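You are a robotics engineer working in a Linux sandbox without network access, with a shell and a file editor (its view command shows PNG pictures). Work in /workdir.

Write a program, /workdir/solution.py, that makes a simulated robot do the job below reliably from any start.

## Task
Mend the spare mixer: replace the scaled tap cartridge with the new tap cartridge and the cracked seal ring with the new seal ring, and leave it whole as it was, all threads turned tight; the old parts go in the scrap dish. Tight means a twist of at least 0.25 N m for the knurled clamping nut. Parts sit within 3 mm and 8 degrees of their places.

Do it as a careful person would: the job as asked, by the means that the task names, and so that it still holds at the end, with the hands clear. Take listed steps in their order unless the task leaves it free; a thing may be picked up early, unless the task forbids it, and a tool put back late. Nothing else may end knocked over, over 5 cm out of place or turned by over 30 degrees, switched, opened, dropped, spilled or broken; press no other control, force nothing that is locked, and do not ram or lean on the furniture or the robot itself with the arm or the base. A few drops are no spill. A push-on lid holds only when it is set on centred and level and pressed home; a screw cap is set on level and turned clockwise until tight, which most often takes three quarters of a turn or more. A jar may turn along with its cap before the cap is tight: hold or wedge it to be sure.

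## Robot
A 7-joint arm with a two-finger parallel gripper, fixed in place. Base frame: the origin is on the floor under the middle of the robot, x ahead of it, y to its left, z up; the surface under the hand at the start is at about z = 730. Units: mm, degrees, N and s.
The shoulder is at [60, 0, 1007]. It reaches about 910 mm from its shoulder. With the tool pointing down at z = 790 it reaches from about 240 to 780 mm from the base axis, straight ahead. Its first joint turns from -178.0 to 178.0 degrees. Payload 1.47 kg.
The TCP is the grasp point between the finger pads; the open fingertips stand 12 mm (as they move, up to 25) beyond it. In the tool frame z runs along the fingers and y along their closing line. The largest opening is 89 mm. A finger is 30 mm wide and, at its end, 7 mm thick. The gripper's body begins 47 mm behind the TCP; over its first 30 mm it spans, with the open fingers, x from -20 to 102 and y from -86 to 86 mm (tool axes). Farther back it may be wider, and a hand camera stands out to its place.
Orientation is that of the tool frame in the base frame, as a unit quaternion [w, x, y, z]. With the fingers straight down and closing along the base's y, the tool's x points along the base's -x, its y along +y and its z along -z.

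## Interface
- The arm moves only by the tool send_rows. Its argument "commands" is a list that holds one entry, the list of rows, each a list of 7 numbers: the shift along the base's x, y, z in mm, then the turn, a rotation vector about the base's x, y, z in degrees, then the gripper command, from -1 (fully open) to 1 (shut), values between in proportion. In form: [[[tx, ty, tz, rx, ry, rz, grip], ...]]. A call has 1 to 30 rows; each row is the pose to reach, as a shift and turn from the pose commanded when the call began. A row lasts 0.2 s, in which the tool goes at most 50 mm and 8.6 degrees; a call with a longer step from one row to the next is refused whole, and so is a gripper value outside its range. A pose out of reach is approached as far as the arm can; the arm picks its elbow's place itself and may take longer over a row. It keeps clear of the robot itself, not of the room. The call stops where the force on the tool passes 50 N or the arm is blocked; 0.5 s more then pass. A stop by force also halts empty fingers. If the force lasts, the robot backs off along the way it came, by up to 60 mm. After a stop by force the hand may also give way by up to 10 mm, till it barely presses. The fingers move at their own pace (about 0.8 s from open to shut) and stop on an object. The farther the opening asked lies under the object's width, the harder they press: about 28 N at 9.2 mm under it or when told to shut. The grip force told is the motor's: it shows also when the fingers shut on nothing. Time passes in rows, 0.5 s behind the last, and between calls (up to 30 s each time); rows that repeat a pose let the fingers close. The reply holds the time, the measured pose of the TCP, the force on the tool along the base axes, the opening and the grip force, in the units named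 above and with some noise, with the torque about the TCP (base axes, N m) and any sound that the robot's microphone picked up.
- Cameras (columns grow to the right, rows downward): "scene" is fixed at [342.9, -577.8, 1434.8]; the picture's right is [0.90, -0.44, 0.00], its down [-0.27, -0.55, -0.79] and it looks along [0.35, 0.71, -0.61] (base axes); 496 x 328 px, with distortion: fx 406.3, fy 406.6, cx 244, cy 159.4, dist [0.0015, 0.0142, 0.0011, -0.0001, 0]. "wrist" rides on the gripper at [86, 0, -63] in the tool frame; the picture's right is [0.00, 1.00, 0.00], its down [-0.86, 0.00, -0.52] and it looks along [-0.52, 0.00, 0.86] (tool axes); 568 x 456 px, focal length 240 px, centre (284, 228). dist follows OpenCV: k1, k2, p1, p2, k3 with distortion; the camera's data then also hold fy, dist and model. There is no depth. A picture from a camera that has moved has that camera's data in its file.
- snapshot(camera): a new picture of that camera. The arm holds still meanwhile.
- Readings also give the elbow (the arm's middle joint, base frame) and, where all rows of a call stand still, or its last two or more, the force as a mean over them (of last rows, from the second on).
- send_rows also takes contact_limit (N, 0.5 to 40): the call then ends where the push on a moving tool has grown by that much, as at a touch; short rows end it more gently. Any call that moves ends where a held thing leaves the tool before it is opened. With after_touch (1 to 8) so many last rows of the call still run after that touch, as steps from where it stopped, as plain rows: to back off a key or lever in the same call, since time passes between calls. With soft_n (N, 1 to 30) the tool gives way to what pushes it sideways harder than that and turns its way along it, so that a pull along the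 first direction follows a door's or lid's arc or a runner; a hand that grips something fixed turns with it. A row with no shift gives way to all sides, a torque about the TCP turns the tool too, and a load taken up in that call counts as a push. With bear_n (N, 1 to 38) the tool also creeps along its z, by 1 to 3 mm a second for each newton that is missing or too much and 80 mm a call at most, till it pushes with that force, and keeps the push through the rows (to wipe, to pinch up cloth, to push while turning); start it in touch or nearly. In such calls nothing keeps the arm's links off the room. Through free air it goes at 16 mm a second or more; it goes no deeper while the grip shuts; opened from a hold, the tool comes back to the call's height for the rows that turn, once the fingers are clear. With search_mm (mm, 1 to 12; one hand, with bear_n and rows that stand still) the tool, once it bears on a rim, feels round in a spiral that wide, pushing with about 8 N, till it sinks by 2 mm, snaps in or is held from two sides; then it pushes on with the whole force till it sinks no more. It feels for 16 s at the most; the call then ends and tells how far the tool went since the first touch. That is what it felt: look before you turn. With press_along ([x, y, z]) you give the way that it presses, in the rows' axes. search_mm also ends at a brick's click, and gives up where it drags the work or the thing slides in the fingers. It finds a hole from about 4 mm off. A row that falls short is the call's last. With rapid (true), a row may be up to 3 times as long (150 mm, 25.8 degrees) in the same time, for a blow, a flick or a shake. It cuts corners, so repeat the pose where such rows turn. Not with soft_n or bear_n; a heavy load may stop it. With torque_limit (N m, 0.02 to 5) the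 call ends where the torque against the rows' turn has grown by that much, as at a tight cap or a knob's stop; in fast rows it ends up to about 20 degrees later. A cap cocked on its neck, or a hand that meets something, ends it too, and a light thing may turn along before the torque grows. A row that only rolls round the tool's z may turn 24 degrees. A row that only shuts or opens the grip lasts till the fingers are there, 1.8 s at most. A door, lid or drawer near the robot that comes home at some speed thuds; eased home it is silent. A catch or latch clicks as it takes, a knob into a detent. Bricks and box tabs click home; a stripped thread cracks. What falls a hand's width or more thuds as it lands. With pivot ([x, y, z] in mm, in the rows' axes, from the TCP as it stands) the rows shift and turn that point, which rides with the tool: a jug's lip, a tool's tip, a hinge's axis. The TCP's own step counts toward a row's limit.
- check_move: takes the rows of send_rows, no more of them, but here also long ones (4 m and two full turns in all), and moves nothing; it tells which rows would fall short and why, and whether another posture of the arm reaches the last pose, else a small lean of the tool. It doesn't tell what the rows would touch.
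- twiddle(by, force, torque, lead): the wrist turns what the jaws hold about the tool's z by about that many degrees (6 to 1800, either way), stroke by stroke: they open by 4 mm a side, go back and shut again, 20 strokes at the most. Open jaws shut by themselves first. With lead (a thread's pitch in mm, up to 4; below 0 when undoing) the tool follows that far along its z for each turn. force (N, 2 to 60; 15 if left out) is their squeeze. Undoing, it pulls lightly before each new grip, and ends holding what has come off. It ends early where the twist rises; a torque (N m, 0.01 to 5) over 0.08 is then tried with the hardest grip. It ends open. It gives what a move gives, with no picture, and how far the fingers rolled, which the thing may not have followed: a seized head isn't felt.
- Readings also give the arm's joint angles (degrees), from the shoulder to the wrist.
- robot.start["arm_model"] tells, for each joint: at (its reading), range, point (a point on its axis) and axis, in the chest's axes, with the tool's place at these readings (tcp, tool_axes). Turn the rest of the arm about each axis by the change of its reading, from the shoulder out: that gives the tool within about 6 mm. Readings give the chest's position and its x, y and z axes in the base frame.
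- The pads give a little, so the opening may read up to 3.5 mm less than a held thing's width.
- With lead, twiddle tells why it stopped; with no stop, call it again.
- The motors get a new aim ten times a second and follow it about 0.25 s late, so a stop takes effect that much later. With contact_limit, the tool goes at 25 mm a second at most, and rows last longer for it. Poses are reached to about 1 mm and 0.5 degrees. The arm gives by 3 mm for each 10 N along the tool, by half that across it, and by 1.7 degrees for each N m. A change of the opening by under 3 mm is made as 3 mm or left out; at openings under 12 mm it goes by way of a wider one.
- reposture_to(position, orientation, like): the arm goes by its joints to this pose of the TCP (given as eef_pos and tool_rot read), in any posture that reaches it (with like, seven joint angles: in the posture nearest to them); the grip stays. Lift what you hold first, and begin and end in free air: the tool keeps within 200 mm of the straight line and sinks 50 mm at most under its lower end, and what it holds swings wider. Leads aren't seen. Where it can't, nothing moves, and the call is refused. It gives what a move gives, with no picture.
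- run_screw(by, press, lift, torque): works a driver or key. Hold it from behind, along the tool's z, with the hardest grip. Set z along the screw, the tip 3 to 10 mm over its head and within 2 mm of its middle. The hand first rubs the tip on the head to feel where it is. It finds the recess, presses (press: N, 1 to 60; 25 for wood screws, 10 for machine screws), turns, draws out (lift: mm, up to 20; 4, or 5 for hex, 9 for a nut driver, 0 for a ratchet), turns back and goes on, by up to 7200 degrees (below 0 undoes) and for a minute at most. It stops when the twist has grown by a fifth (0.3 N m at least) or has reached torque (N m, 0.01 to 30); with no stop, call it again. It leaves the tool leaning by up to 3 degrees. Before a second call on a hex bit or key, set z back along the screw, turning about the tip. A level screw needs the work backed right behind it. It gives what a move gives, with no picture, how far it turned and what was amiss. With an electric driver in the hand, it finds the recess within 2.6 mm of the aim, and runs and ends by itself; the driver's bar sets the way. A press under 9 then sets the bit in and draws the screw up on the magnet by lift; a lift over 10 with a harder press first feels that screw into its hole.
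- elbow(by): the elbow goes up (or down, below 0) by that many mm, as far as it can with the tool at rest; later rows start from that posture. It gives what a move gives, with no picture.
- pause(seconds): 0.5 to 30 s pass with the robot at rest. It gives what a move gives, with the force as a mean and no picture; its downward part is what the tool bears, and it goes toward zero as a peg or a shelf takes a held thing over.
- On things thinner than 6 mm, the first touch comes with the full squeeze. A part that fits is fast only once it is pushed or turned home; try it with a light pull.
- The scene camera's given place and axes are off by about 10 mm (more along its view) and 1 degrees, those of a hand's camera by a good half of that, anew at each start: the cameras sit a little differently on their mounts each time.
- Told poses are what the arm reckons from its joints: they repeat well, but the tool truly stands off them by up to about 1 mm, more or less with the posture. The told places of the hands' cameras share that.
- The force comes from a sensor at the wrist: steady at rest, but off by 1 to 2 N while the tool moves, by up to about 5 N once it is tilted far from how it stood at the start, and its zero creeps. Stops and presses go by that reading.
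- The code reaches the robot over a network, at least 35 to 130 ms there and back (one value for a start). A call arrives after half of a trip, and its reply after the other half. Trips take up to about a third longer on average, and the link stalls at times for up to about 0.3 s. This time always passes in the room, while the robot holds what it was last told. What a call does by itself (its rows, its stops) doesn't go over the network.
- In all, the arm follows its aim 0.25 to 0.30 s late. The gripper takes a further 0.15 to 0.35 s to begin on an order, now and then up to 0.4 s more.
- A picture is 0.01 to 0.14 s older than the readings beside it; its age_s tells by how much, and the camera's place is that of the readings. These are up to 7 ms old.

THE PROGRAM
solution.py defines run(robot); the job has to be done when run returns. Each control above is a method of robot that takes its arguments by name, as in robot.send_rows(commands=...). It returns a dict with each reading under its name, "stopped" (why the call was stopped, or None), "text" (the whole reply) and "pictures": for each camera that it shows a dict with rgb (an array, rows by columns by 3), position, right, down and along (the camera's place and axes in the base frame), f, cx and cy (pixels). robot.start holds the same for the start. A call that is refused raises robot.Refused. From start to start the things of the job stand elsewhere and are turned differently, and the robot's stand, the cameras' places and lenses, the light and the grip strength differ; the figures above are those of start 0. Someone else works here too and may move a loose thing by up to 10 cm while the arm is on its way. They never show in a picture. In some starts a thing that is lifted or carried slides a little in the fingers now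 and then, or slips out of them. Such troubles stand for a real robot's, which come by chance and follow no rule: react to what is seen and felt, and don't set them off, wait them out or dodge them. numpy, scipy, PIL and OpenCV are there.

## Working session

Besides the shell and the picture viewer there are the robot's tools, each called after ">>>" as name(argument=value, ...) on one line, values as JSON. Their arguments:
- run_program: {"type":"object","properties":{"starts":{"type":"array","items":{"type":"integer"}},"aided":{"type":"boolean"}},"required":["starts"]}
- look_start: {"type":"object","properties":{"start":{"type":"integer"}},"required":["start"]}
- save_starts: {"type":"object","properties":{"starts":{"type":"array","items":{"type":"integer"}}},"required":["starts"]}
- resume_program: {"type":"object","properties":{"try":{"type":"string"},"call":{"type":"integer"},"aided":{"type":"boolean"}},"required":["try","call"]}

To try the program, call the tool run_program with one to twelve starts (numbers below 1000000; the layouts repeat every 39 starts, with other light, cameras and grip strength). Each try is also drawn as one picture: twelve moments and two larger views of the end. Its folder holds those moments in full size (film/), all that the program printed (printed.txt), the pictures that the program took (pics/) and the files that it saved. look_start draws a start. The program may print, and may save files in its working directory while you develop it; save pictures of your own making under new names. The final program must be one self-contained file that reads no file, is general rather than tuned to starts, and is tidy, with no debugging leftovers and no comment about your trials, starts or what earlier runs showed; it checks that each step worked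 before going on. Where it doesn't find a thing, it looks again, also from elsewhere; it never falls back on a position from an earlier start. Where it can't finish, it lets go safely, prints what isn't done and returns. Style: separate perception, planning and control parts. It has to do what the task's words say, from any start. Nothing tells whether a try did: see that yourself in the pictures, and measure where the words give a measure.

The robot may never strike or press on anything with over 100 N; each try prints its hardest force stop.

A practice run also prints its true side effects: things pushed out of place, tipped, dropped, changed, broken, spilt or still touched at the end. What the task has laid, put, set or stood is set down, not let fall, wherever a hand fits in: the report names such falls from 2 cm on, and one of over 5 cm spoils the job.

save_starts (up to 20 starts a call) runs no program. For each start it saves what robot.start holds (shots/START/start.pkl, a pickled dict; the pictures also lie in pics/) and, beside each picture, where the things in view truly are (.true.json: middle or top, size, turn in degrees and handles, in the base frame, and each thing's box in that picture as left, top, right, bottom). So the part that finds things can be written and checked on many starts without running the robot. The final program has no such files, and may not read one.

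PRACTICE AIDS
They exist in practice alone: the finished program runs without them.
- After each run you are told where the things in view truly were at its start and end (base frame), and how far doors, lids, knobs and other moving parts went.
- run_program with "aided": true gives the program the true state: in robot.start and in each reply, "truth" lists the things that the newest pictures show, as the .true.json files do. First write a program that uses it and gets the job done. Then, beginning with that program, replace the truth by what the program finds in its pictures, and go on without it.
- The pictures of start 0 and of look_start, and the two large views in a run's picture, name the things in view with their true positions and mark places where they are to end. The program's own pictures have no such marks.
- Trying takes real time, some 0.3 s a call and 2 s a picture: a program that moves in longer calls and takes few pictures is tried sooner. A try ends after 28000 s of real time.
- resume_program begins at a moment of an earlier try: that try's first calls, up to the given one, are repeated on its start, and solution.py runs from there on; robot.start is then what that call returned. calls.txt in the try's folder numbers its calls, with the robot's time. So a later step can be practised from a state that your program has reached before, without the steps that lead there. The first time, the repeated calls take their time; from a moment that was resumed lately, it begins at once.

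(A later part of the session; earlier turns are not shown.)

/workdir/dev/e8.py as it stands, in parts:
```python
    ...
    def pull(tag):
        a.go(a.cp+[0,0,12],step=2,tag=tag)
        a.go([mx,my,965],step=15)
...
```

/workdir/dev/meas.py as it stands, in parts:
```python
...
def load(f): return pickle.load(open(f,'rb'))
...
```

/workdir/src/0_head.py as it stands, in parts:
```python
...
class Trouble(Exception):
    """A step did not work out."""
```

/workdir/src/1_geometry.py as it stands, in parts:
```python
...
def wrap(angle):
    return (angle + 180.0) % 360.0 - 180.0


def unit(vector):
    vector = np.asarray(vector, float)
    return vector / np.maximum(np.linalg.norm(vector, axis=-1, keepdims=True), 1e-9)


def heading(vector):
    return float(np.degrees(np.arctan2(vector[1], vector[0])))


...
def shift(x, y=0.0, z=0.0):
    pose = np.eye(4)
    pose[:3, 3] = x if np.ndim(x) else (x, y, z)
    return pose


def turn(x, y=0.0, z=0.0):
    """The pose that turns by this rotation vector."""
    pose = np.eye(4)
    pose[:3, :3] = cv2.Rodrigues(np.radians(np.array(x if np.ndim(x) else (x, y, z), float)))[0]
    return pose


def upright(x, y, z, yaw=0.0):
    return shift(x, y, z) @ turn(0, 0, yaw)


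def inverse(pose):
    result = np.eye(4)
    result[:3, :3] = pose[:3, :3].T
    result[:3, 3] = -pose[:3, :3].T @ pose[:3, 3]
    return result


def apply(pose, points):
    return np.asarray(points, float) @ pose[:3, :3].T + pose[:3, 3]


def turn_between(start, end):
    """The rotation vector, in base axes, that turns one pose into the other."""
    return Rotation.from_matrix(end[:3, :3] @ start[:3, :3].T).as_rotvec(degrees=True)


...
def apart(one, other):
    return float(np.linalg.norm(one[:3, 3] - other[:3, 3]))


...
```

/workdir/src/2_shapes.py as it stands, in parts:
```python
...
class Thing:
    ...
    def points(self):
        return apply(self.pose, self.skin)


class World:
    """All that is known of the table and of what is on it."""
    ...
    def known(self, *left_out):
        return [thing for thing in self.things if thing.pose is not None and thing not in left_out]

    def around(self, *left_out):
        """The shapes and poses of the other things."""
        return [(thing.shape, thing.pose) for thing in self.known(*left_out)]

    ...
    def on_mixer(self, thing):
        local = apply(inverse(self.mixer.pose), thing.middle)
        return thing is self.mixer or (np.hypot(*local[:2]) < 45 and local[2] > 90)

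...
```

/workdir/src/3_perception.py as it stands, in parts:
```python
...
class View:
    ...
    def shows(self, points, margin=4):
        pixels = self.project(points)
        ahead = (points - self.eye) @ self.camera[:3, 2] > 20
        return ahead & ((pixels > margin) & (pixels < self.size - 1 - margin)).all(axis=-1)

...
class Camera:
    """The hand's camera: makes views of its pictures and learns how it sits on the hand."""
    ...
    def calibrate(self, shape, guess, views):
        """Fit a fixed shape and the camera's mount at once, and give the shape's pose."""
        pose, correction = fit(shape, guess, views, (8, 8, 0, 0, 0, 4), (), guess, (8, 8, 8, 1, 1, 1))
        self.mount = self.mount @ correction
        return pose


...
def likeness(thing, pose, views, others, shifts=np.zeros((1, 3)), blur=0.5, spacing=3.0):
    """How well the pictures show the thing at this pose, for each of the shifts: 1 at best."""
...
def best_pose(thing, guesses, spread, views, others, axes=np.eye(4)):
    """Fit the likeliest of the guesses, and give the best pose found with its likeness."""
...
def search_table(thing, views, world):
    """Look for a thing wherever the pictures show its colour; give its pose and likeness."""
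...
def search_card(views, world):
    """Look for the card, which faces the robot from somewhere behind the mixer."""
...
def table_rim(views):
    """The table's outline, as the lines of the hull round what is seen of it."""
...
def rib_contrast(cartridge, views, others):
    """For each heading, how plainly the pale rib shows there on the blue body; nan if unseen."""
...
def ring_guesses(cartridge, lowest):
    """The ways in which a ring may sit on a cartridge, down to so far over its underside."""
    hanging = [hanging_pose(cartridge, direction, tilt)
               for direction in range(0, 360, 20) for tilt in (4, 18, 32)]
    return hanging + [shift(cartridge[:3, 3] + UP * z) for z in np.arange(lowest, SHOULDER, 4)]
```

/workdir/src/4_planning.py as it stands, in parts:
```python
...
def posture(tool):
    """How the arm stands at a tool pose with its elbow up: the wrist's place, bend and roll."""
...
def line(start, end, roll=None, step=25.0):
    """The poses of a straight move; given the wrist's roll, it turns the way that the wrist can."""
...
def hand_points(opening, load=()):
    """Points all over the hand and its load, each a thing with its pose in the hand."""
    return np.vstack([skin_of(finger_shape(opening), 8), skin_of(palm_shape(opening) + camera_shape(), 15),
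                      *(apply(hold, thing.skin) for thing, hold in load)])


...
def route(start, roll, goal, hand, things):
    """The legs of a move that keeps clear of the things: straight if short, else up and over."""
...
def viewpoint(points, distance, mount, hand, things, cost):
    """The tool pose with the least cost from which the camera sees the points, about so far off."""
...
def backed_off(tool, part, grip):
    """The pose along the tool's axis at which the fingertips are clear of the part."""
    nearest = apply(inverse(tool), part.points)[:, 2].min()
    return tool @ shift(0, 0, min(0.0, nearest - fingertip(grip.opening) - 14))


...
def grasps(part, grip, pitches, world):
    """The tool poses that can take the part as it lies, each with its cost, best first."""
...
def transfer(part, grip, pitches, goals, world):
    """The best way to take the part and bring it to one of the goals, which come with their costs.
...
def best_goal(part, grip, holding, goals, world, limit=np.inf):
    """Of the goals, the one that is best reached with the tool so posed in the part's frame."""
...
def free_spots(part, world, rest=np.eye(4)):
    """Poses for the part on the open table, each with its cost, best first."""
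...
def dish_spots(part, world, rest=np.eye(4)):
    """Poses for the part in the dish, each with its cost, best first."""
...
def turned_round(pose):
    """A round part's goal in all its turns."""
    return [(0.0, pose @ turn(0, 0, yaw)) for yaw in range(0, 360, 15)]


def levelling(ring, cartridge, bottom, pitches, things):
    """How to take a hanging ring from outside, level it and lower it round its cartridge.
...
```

```bash
cd /workdir; df -h . | tail -1; du -sh runs; grep -h -o "stopped in row.*" runs/00[4-9]*/printed.txt runs/01[01]*/printed.txt | sed 's/[0-9]\+/N/g' | sort | uniq -c | sort -rn | head; ls runs/028_start1/pics | head -5; cat runs/028_start1/pics/*wrist.json | head -c 700; echo; head -c 600 runs/028_start1/calls.txt; python3 - <<'E'
import pickle
s=pickle.load(open('shots/0/start.pkl','rb')); print(s.keys()); print(s['pictures']['wrist'].keys())
E
```

```text
/dev/vda        252G  2.1G   80G   3% /
529M	runs
     22 stopped in row N: the force on the tool changed by as much as was asked; the commanded pose now lies on the row's line, as far along as the tool got
      4 stopped in row N: the held thing left the tool; the commanded pose is now the measured one
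      2 stopped in row N: the force on the tool passed its limit at N N (the readings are from after the stop); the commanded pose is now the measured one
287_scene.json
287_scene.png
290_wrist.json
290_wrist.png
294_wrist.json
{"position": [614.3, 93.8, 1027.8], "right": [1.0, -0.0006, 0.002], "down": [-0.0015, -0.857, 0.5154], "along": [0.0014, -0.5154, -0.857], "f": 240.0, "cx": 284.0, "cy": 228.0, "age_s": 0.036}{"position": [430.3, 25.7, 883.0], "right": [1.0, -0.0016, 0.0016], "down": [-0.0022, -0.8573, 0.5148], "along": [0.0005, -0.5148, -0.8573], "f": 240.0, "cx": 284.0, "cy": 228.0, "age_s": 0.048}{"position": [430.9, 25.9, 818.4], "right": [1.0, -0.0026, 0.001], "down": [-0.0028, -0.8562, 0.5166], "along": [-0.0005, -0.5166, -0.8562], "f": 240.0, "cx": 284.0, "cy": 228.0, "age_s": 0.037}{"position": [621.4, 93.1, 987.0], "right": [0.9961, -0.0885, 0.0042], "down": [-0.0779, -0.8513, 0.5188], "along": [-0.
1 5.2 s reposture_to
2 7.0 s send_rows
3 8.5 s send_rows
4 10.4 s send_rows
5 12.4 s send_rows
6 13.9 s send_rows
7 14.9 s send_rows
8 17.1 s send_rows
9 19.3 s send_rows
10 21.1 s send_rows
11 22.5 s send_rows
12 24.0 s send_rows
13 25.6 s send_rows
14 27.8 s send_rows
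15 29.1 s send_rows
16 30.7 s send_rows
17 32.8 s send_rows
18 34.8 s send_rows
19 36.9 s send_rows
20 37.9 s send_rows
21 40.1 s send_rows
22 42.2 s send_rows
23 44.2 s send_rows
24 45.7 s send_rows
25 47.3 s send_rows
26 48.9 s send_rows
27 51.1 s send_rows
28 52.5 s send_rows
29 54.1 s send_rows
30 57.0 s send_rows
31 58.9 sdict_keys(['stopped', 'text', 'time_s', 'eef_pos', 'tool_rot', 'contact_force', 'wrist_torque', 'width', 'gripper_force', 'joint angles', 'elbow', 'chest position', 'chest axes', 'pictures', 'arm_model'])
dict_keys(['position', 'right', 'down', 'along', 'f', 'cx', 'cy', 'age_s', 'rgb'])
```

```bash
cd /workdir; cat > src/5_control.py <<'E'


# =====================================================================================
# Control
# =====================================================================================

class Lost(Trouble):
    """The part left the fingers."""


class Arm:
    """The arm and its gripper, moved by poses.  The aim is the pose that was last commanded."""

    ROWS = 30
    WIDEST = 89.0

    def __init__(self, robot):
        self.robot = robot
        self.note(robot.start)
        self.aim, self.grip = self.tool, -1.0

    def note(self, reply):
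        self.tool = shift(np.array(reply["eef_pos"], float))
        self.tool[:3, :3] = Rotation.from_quat(np.roll(reply["tool_rot"], -1)).as_matrix()
        self.width, self.joints = reply["width"], reply["joint angles"]
        self.force = np.array(reply["contact_force"], float)
        self.text, self.stopped = reply["text"], reply["stopped"] or ""

    @property
    def roll(self):
        return self.joints[6]

    def is_at(self, pose, near=1.1):
        return apart(self.tool, pose) < near and np.linalg.norm(turn_between(self.tool, pose)) < near

    def picture(self):
        return self.robot.snapshot(camera="wrist")["pictures"]["wrist"]

    def send(self, rows, **options):
        """Run rows of a shift and a turn, and tell whether they ran to their end."""
        rows = np.array(rows, float)
        self.note(self.robot.send_rows(commands=[[[*row, self.grip] for row in rows.tolist()]], **options))
        whole = not (self.stopped or "out of reach" in self.text or "bear_n" in options)
        if whole:
            self.aim = shift(self.aim[:3, 3] + rows[-1, :3]) @ turn(rows[-1, 3:]) @ shift(-self.aim[:3, 3]) @ self.aim
        elif "row's line" in self.stopped and np.abs(rows[:, 3:]).max() < 0.01:
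            along = unit(rows[-1, :3])
            self.aim = shift(along * (along @ (self.tool - self.aim)[:3, 3])) @ self.aim
        else:
            self.aim = self.tool
        if "left the tool" in self.stopped:
            raise Lost("the part slipped out of the fingers")
        return whole

    def move(self, poses, **options):
        """Go through the poses, and tell whether the last was reached without a stop."""
        while poses:
            rows = [np.r_[(pose - self.aim)[:3, 3], turn_between(self.aim, pose)] for pose in poses[:self.ROWS]]
            rows = list(itertools.takewhile(lambda row: np.linalg.norm(row[3:]) < 160, rows))
            if not self.send(rows, **options):
                return False
            poses = poses[len(rows):]
        return True

    def follow(self, legs):
        """Go along legs through free air, slowing down at their ends."""
        whole = self.move([pose for leg in legs for pose in leg + 2 * leg[-1:]])
        if "force" in self.stopped or "blocked" in self.stopped:
            raise Trouble("the hand met something on its way")
        if not self.is_at(self.aim):
            self.aim = self.tool
        return whole

    def feel(self, goal, limit, step=1.5):
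        """Go straight to the goal but stop at a touch, and tell whether the way was free."""
        return self.move(line(self.aim, goal, step=step), contact_limit=limit)

    def lift(self, height, step=5.0):
        return self.move(line(self.aim, shift(0, 0, height) @ self.aim, step=step))

    def open(self, width):
        grip = float(np.clip(1 - 2 * width / self.WIDEST, -1, 1))
        if grip != self.grip:
            self.grip = grip
            self.send(np.zeros((2, 6)))

    def shut(self):
        self.open(0)

    def spin(self, angle, rise=0.0, step=20.0, **options):
        """Roll an upright tool, anticlockwise from above, and tell whether it went all the way."""
        shares = np.linspace(0, 1, min(self.ROWS, int(abs(angle) / step) + 1) + 1)[1:]
        return self.send([(0, 0, share * rise, 0, 0, share * angle) for share in shares], **options)

    def search(self, force, width):
        """Bear down on a rim and feel round for the hole."""
        self.send(np.zeros((3, 6)), bear_n=force, search_mm=width, press_along=[0, 0, -1])

    def raise_elbow(self):
        if abs(self.joints[2]) > 25:
            self.note(self.robot.elbow(by=200))
            self.aim = self.aim if self.is_at(self.aim) else self.tool
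E
cat > src/6_skills.py <<'E'


# =====================================================================================
# Skills
# =====================================================================================

class Fitter:
    """Looks, takes, carries and puts, and keeps the world up to date as it goes."""

    def __init__(self, robot):
        self.arm, self.world = Arm(robot), World()
        self.first_picture = robot.start["pictures"]["wrist"]
        self.camera = Camera(self.first_picture, self.arm.tool)
        self.load, self.grip = {}, None

    # ----- moving and looking -----

    def hand(self):
        return hand_points(self.arm.width, self.load.items())

    def go(self, goal):
        """Bring the hand to a pose in free air."""
        for _ in range(4):
            if self.arm.is_at(goal):
                return
            if self.arm.tool[2, 3] > TABLE + 130 and apart(self.arm.tool, goal) > 60:
                self.arm.raise_elbow()
            self.arm.follow(route(self.arm.aim, self.arm.roll, goal, self.hand(), self.world.known()))
            self.check_grip()
        if not self.arm.is_at(goal, 2.5):
            raise Trouble("the arm does not get where it should")

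    def look(self):
        return self.camera.view(self.arm.picture(), self.arm.tool, self.arm.width, self.load.items())

    def look_at(self, points, distance, bearing=None):
        """Take a picture of the points; the bearing is the camera's, seen from them."""
        def cost(tool, towards):
            aside = 0.0 if bearing is None else abs(wrap(heading(towards) - bearing))
            return aside + 0.1 * abs(posture(tool).roll - self.arm.roll) + 0.1 * np.linalg.norm(towards)
        self.go(viewpoint(points, distance, self.camera.mount, self.hand(), self.world.known(), cost))
        return self.look()

    def look_round(self, place, distance, bearings):
        """Pictures of a place from bearings that are counted from its far side."""
        bearings = sorted(bearings, reverse=self.arm.roll < 0)
        return [self.look_at(place[None], distance, heading(place - SHOULDER_AT) + bearing)
                for bearing in bearings]

    def survey(self):
        """Find the mixer from high up, then from close by, and then all that stands round it."""
        world, arm = self.world, self.arm
        views = [self.camera.view(self.first_picture, arm.tool, arm.width)] if self.first_picture else []
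        self.first_picture, middle = None, heading(arm.tool[:3, 3]) / 2
        for bearing in (middle, middle - 30, middle + 30):
            for roll in np.sign(arm.roll) * np.array((125, -125)):
                arm.follow([line(arm.aim, high_lookout(bearing, roll), arm.roll)])
                views.append(self.look())
            world.rim = table_rim(views)
            pose, score = search_table(world.whole, views, world)
            if score >= SURE:
                break
        else:
            raise Trouble("the mixer is nowhere to be seen")
        world.assembled_at(self.camera.calibrate(world.whole.shape, pose, views))
        world.card.pose, score = search_card(views, world)
        close = self.look_round(apply(world.mixer.pose, (30, 0, 100)), 230, (-135, -50, 50, 135))
        world.assembled_at(self.camera.calibrate(world.whole.shape, world.mixer.pose, views + close))
        if likeness(world.whole, world.mixer.pose, close, [])[0] < SURE:
            raise Trouble("the mixer does not look as it should")
        world.rim = table_rim(views + close)
        for thing in (world.dish, world.new_cartridge, world.new_ring):
            self.find(thing, close)

    def sighted(self, thing, views):
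        """Update a loose thing's pose from the pictures, and tell whether they show it."""
        pose, score = locate(thing, views, self.world)
        if score >= SURE:
            thing.pose = thing.last_seen = pose
        return score >= SURE

    def find(self, thing, views=()):
        """Find a loose thing: in the pictures at hand, where it was last, and then all over the table."""
        if views and self.sighted(thing, views):
            return
        for place, distance, bearings in hunting_grounds(thing, self.world):
            if self.sighted(thing, self.look_round(place, distance, bearings)):
                return
        raise Trouble(f"the {thing.name} is nowhere to be seen")

    def find_rib(self, cartridge):
        """Look at a standing cartridge from side after side until its rib shows."""
        views, others = [], self.world.around(cartridge)
        bearing = None
        for _ in range(5):
            views.append(self.look_at(cartridge.points[::20], 170, bearing))
            if not self.sighted(cartridge, views):
                break
            headings, contrast = rib_contrast(cartridge, views, others)
            if np.nanmax(contrast, initial=0) > 0.3:
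                guess = upright(*cartridge.pose[:3, 3], headings[np.nanargmax(contrast)] + 90)
                cartridge.pose = best_pose(cartridge, [guess], ON_TABLE, views, others)[0]
                return
            bearing = middle_of_gap(headings, np.isnan(contrast))
        raise Trouble("the new cartridge's rib does not show")

    def find_hooked(self, ring, cartridge):
        """See how a ring sits on a standing cartridge."""
        lowest_rest = ring.seat - cartridge.seat if self.world.on_mixer(cartridge) else 0
        ring.pose, views = None, []
        for bearing in (-70, 70, 0, 140):
            views += self.look_round(apply(cartridge.pose, (0, 0, 35)), 160, (bearing,))
            pose, score = best_pose(ring, ring_guesses(cartridge.pose, lowest_rest), HANGING, views,
                                    self.world.around())
            if score >= SURE and len(views) > 1:
                ring.pose = ring.last_seen = pose
                return True
        return False

    # ----- taking -----

    def check_grip(self):
        if self.load and self.arm.width < self.grip.width - 5:
            raise Lost("the fingers are empty")

    def grasp(self, part, grip, tool):
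        """Close the fingers on a part that is known to be where the tool pose expects it."""
        entry = backed_off(tool, part, grip)
        self.arm.open(grip.opening)
        self.go(entry)
        if self.arm.feel(tool, 5, 3.0):
            self.arm.shut()
            if abs(self.arm.width - grip.width) < 3.5:
                hold = inverse(self.arm.tool) @ part.pose
                self.load, self.grip, part.pose = {part: centred(hold, part, grip)}, grip, None
                return
            self.arm.open(grip.opening)
        self.arm.feel(entry, 10, 4.0)
        raise Trouble(f"the fingers did not get hold of the {part.name}")

    def take(self, part, grip, pitches, goals, identify=None):
        """Pick a loose part up so that it can go to one of the goals; tell whether there is such a way."""
        for _ in range(4):
            plan = transfer(part, grip, pitches, goals, self.world)
            if plan is None:
                return False
            planned, holding = part.pose, inverse(part.pose) @ plan[0]
            self.arm.open(grip.opening)
            lookout = low_lookout(plan[0], part, grip)
            self.go(lookout)
            self.find(part, [self.look()])
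            if apart(planned, part.pose) < 6 and self.arm.is_at(lookout, 3):
                self.grasp(part, grip, part.pose @ holding)
                self.lift_clear()
                return True
            if identify:
                identify(part)
        raise Trouble(f"the {part.name} does not stay in its place")

    def lift_clear(self):
        """Raise what is held out of whatever it stood in."""
        self.arm.lift(headroom(self.arm.aim, self.hand(), self.load.items(), self.world))
        self.check_grip()

    def check_hold(self, view):
        """See whether the part has slid in the fingers."""
        part, hold = next(iter(self.load.items()))
        seen = held_pose(part, self.arm.tool, hold, view.without_load(), self.world.around())
        if seen is not None:
            slide = inverse(self.arm.tool) @ seen @ inverse(hold)
            self.load = {thing: slide @ pose for thing, pose in self.load.items()}

    # ----- putting -----

    def tool_for(self, goal):
        """The tool pose that has the held part at the goal."""
        return goal @ inverse(next(iter(self.load.values())))

    def choose_goal(self, goals):
        part, hold = next(iter(self.load.items()))
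        goal = best_goal(part, self.grip, inverse(hold), goals, self.world)[1]
        if goal is None:
            raise Trouble(f"there is no place to reach with the {part.name}")
        return goal

    def release(self, opening=None):
        """Let go of what is held and draw the hand back."""
        tool, load, self.load = self.arm.tool, self.load, {}
        for thing, hold in load.items():
            thing.pose = thing.last_seen = tool @ hold
        self.arm.open(opening or self.grip.opening)
        self.arm.feel(backed_off(self.arm.aim, next(iter(load)), self.grip), 10, 4.0)

    def put(self, goals, into_dish=False):
        """Set the held part down at the best of the goals that the function gives."""
        part, world = next(iter(self.load)), self.world
        for _ in range(4):
            goal = self.choose_goal(goals())
            self.go(hover(self.tool_for(goal), self.load.items(), self.hand(), world.known()))
            view, dish = self.look(), world.dish.pose
            self.check_hold(view)
            if into_dish:
                self.find(world.dish, [view])
                if apart(dish, world.dish.pose) > 5:
                    continue
            tool = self.tool_for(goal)
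            self.go(shift(0, 0, 30) @ tool)
            self.arm.feel(shift(0, 0, 8) @ tool, 4, 3.0)
            self.arm.feel(shift(0, 0, -6) @ tool, 3, 1.0)
            if self.arm.tool[2, 3] < tool[2, 3] + 6:
                self.release()
                part.pose = part.last_seen = shift(*part.pose[:2, 3], 0) @ shift(-goal[0, 3], -goal[1, 3]) @ goal
                return
            self.lift_clear()
            self.review()
        raise Trouble(f"the {part.name} can't be set down")

    def park(self):
        """Set the held part down on the open table and see that it stands there."""
        part = next(iter(self.load))
        self.put(lambda: free_spots(part, self.world))
        self.find(part, [self.look()])

    def review(self):
        """Look anew at all that lies loose."""
        views = self.look_round(apply(self.world.mixer.pose, (30, 0, 100)), 230, (-135, -50, 50, 135))
        for thing in self.world.loose():
            self.sighted(thing, views)

    def bring_over(self, goals):
        """Carry the held part over its goal on the mixer; give the tool pose that has it there."""
        goal = self.choose_goal(goals)
        self.go(hover(self.tool_for(goal), self.load.items(), self.hand(), self.world.stack()))
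        self.check_hold(self.look())
        tool = self.tool_for(goal)
        self.go(hover(tool, self.load.items(), self.hand(), self.world.stack()))
        return tool

    def lower_onto(self, tool, slack, force, width):
        """Lower the held part to within the slack of its place, feeling for the way where it sticks."""
        def short():
            return self.arm.tool[2, 3] - tool[2, 3] > slack
        for _ in range(3):
            self.arm.feel(shift(0, 0, tool[2, 3] - 3 - self.arm.aim[2, 3]) @ self.arm.aim, 4)
            if not short():
                return True
            self.arm.search(force, width)
        return not short()

    def level_ring(self, ring, cartridge, bottom, pitches):
        """Take a hooked ring from outside and lead it down round its cartridge."""
        stack = self.world.stack() if self.world.on_mixer(cartridge) else (ring, cartridge)
        plan = levelling(ring.pose, cartridge.pose, bottom, pitches, self.world.known(*stack))
        if plan is None:
            raise Trouble(f"the hand can't get at the {ring.name}")
        entry, tool, *way, last = plan[1]
        self.grasp(ring, ROUND_GRIP, tool)
        for station in way:
            self.arm.move(line(self.arm.aim, station, step=3.0, turning=4.0))
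        return last
E
cat > src/7_job.py <<'E'


# =====================================================================================
# The job
# =====================================================================================

PITCHES = (0, 15, -15, 30, -30, 45, -45)
STROKE = 135.0
TIGHT = 0.45


class Job:
    """The steps of the repair.  Each can be taken up again from wherever it was broken off."""

    def __init__(self, robot):
        self.fitter = Fitter(robot)
        self.arm, self.world = self.fitter.arm, self.fitter.world

    def steps(self):
        world = self.world
        return [("find the things", self.fitter.survey),
                ("take the handle off", lambda: self.take_off(world.handle)),
                ("take the dome cover off", lambda: self.take_off(world.dome)),
                ("undo the clamping nut", lambda: self.take_off(world.nut)),
                ("take the scaled cartridge and the cracked ring out", self.take_out_old_parts),
                ("put the old parts in the scrap dish", self.scrap_old_parts),
                ("fit the new cartridge", self.fit_cartridge),
                ("fit the new ring", self.fit_ring),
                ("screw the clamping nut tight", self.fit_nut),
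                ("press the dome cover on", lambda: self.press_on(world.dome)),
                ("press the handle on", lambda: self.press_on(world.handle)),
                ("check the work", self.check_work)]

    # ----- stripping -----

    def grasp_in_place(self, part, grip):
        options = grasps(part, grip, (0,), self.world)
        if not options:
            raise Trouble(f"the hand can't get at the {part.name}")
        self.fitter.grasp(part, grip, options[0][1])

    def take_off(self, part):
        if not self.fitter.load and self.world.on_mixer(part):
            self.grasp_in_place(part, part.grip)
            if part is self.world.nut:
                self.unscrew()
            self.arm.lift(12, 2.0)
            self.fitter.lift_clear()
        if self.fitter.load:
            self.fitter.park()

    def wind_back(self, roll):
        """Take a new grip on the nut with the wrist at this roll."""
        load, self.fitter.load = self.fitter.load, {}
        self.arm.open(NUT_GRIP.width + 11)
        self.arm.spin(self.arm.roll - roll)
        self.arm.shut()
        self.fitter.load = load
        self.fitter.check_grip()

    def unscrew(self):
        """Turn the nut stroke by stroke until it follows a light pull."""
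        for _ in range(10):
            self.wind_back(STROKE)
            self.arm.spin(2 * STROKE, THREAD_PITCH * 2 * STROKE / 360, 15.0)
            held_at = self.arm.aim
            if self.arm.feel(shift(0, 0, 5) @ held_at, 4, 0.7):
                return
            self.arm.move(line(self.arm.aim, held_at))
        raise Trouble("the clamping nut does not come off")

    def hook_old_ring(self):
        """Lift the old ring and hook it over the cartridge's shoulder.

        Only what is inside keeps it round in the fingers, so it leaves the mixer with the cartridge.
        """
        ring, cartridge, fitter = self.world.old_ring, self.world.old_cartridge, self.fitter
        ring.pose = self.world.seat(ring)
        self.grasp_in_place(ring, ROUND_GRIP._replace(spins=(90, 270)))
        self.arm.lift(cartridge.seat + SHOULDER + 2 - ring.seat, 3.0)
        self.arm.move(line(self.arm.aim, shift(7.7 * cartridge.pose[:3, 1]) @ self.arm.aim, step=2.0))
        self.arm.feel(shift(0, 0, -5) @ self.arm.aim, 2, 0.5)
        fitter.release()
        if not fitter.find_hooked(ring, cartridge):
            ring.pose = self.world.seat(ring)
            raise Trouble("the cracked ring is not to be seen on the cartridge")

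    def take_out_old_parts(self):
        world, fitter = self.world, self.fitter
        ring, cartridge = world.old_ring, world.old_cartridge
        if not fitter.load and world.on_mixer(cartridge):
            if not is_hooked(ring, cartridge):
                self.hook_old_ring()
            if not is_hooked(ring, cartridge):
                raise Trouble("the cracked ring slid back")
            self.grasp_in_place(cartridge, STEM_GRIP)
            fitter.load[ring], ring.pose = inverse(self.arm.tool) @ ring.pose, None
            self.arm.lift(40, 3.0)
            fitter.lift_clear()
        if fitter.load:
            rider = inverse(fitter.load[cartridge]) @ fitter.load[ring]
            fitter.put(lambda: unhooking_spots(cartridge, rider, world), True)
            ring.pose = None
            fitter.find(cartridge, [fitter.look()])

    def scrap_old_parts(self):
        world, fitter = self.world, self.fitter
        ring, cartridge = world.old_ring, world.old_cartridge
        for _ in range(3):
            if not fitter.find_hooked(ring, cartridge) or not is_hooked(ring, cartridge):
                break
            last = fitter.level_ring(ring, cartridge, cartridge.pose[2, 3] + 1, (0, 0.5, 1))
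            self.arm.feel(last, 3)
            fitter.release()
        for part in (cartridge, ring):
            if part.pose is None:
                fitter.find(part)
            if not world.in_dish(part):
                if not fitter.take(part, part.grip, PITCHES, dish_spots(part, world)):
                    raise Trouble(f"the {part.name} can't be brought to the dish")
                fitter.put(lambda: dish_spots(part, world), True)
                fitter.find(part, [fitter.look()])

    # ----- putting together -----

    def fetch(self, part, goals, identify=None):
        """Take a part so that it can go on the mixer, by way of the open table if need be."""
        fitter = self.fitter
        for _ in range(3):
            if fitter.load:
                return
            if identify:
                identify(part)
            if not fitter.take(part, part.grip, (0,), goals, identify):
                if not fitter.take(part, part.grip, PITCHES, free_spots(part, self.world)):
                    break
                fitter.park()
        raise Trouble(f"the hand can't get at the {part.name}")

    def fit_cartridge(self):
        cartridge, fitter = self.world.new_cartridge, self.fitter
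        goals = [(0.0, self.world.seat(cartridge))]
        self.fetch(cartridge, goals, fitter.find_rib)
        tool = fitter.bring_over(goals)
        if not fitter.lower_onto(tool, 2.5, 8, 4):
            fitter.lift_clear()
            raise Trouble("the new cartridge does not go in")
        fitter.release()
        cartridge.pose = goals[0][1]

    def fit_ring(self):
        world, fitter = self.world, self.fitter
        ring, cartridge = world.new_ring, world.new_cartridge
        if fitter.load or not world.on_mixer(ring):
            goals = hooking_spots(cartridge, world)
            self.fetch(ring, goals)
            tool = fitter.bring_over(goals)
            if not fitter.lower_onto(tool, 4.5, 3, 2):
                fitter.lift_clear()
                raise Trouble("the new ring does not go over the cartridge")
            fitter.release(14)
        if not fitter.find_hooked(ring, cartridge):
            raise Trouble("the new ring is not on the cartridge")
        last = fitter.level_ring(ring, cartridge, world.seat(ring)[2, 3], (0, 0.5, 1))
        seated = fitter.lower_onto(last, 2.5, 5, 2.5)
        fitter.release()
        if not seated:
            raise Trouble("the new ring does not go down on its seat")
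        ring.pose = world.seat(ring)

    def fit_nut(self):
        world, fitter, nut = self.world, self.fitter, self.world.nut
        if fitter.load or not world.on_mixer(nut):
            goals = turned_round(world.seat(nut) @ shift(0, 0, 4))
            self.fetch(nut, goals)
            if not fitter.lower_onto(fitter.bring_over(goals), 2.5, 6, 3):
                fitter.lift_clear()
                raise Trouble("the clamping nut does not find the thread")
            fitter.release()
        nut.pose = world.seat(nut) @ shift(0, 0, 4)
        self.grasp_in_place(nut, nut.grip)
        for _ in range(10):
            self.wind_back(-STROKE)
            if not self.arm.spin(-2 * STROKE, -THREAD_PITCH * 2 * STROKE / 360, 9.0, torque_limit=0.3):
                self.wind_back(self.arm.roll - 40 if self.arm.roll > 60 else self.arm.roll)
                if not self.arm.spin(-20, 0, 1.5, torque_limit=TIGHT) and "torque" in self.arm.stopped:
                    fitter.release()
                    nut.pose = world.seat(nut)
                    return
        fitter.release()
        raise Trouble("the clamping nut does not get tight")

    def press_on(self, part):
        world, fitter = self.world, self.fitter
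        seat = world.seat(part)
        goals = turned_round(seat) if part is world.dome else [(0.0, seat)]
        self.fetch(part, goals)
        tool = fitter.bring_over(goals)
        if not fitter.lower_onto(tool, 3.5, 5, 3):
            fitter.lift_clear()
            raise Trouble(f"the {part.name} does not go on")
        for force in (20, 32):
            self.arm.feel(shift(0, 0, -14) @ self.arm.aim, force, 1.0)
            if "snap" in self.arm.text:
                break
        else:
            raise Trouble(f"the {part.name} does not snap on")
        fitter.release()
        part.pose = seat

    def check_work(self):
        world, fitter = self.world, self.fitter
        views = fitter.look_round(apply(world.mixer.pose, (30, 0, 100)), 230, (-60, 60))
        for part in (world.dome, world.handle):
            pose, score = best_pose(part, [world.seat(part)], ON_AXIS, views, world.around(part))
            if score < SURE or apart(pose, world.seat(part)) > 3:
                raise Trouble(f"the {part.name} does not sit as it should")

    # ----- troubles -----

    def persist(self, step):
        """Do a step, picking up after its troubles; give the last trouble if it can't be done."""
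        trouble = None
        for _ in range(6):
            try:
                if isinstance(trouble, Lost):
                    self.recover()
                step()
                return None
            except Trouble as latest:
                trouble = latest
        return trouble

    def recover(self):
        """Find again what slipped out of the fingers."""
        fitter = self.fitter
        lost, fitter.load = list(fitter.load), {}
        for part in lost:
            part.last_seen = self.arm.tool
        for part in lost:
            fitter.find(part)

    def give_up(self):
        pass


def run(robot):
    job = Job(robot)
    steps = job.steps()
    for index, (_, step) in enumerate(steps):
        trouble = job.persist(step)
        if trouble:
            job.give_up()
            print(f"Stopped, since {trouble}. Not done: " + "; ".join(words for words, _ in steps[index:]))
            return
    print("The mixer is mended.")
E
```

```text
(no output)
```

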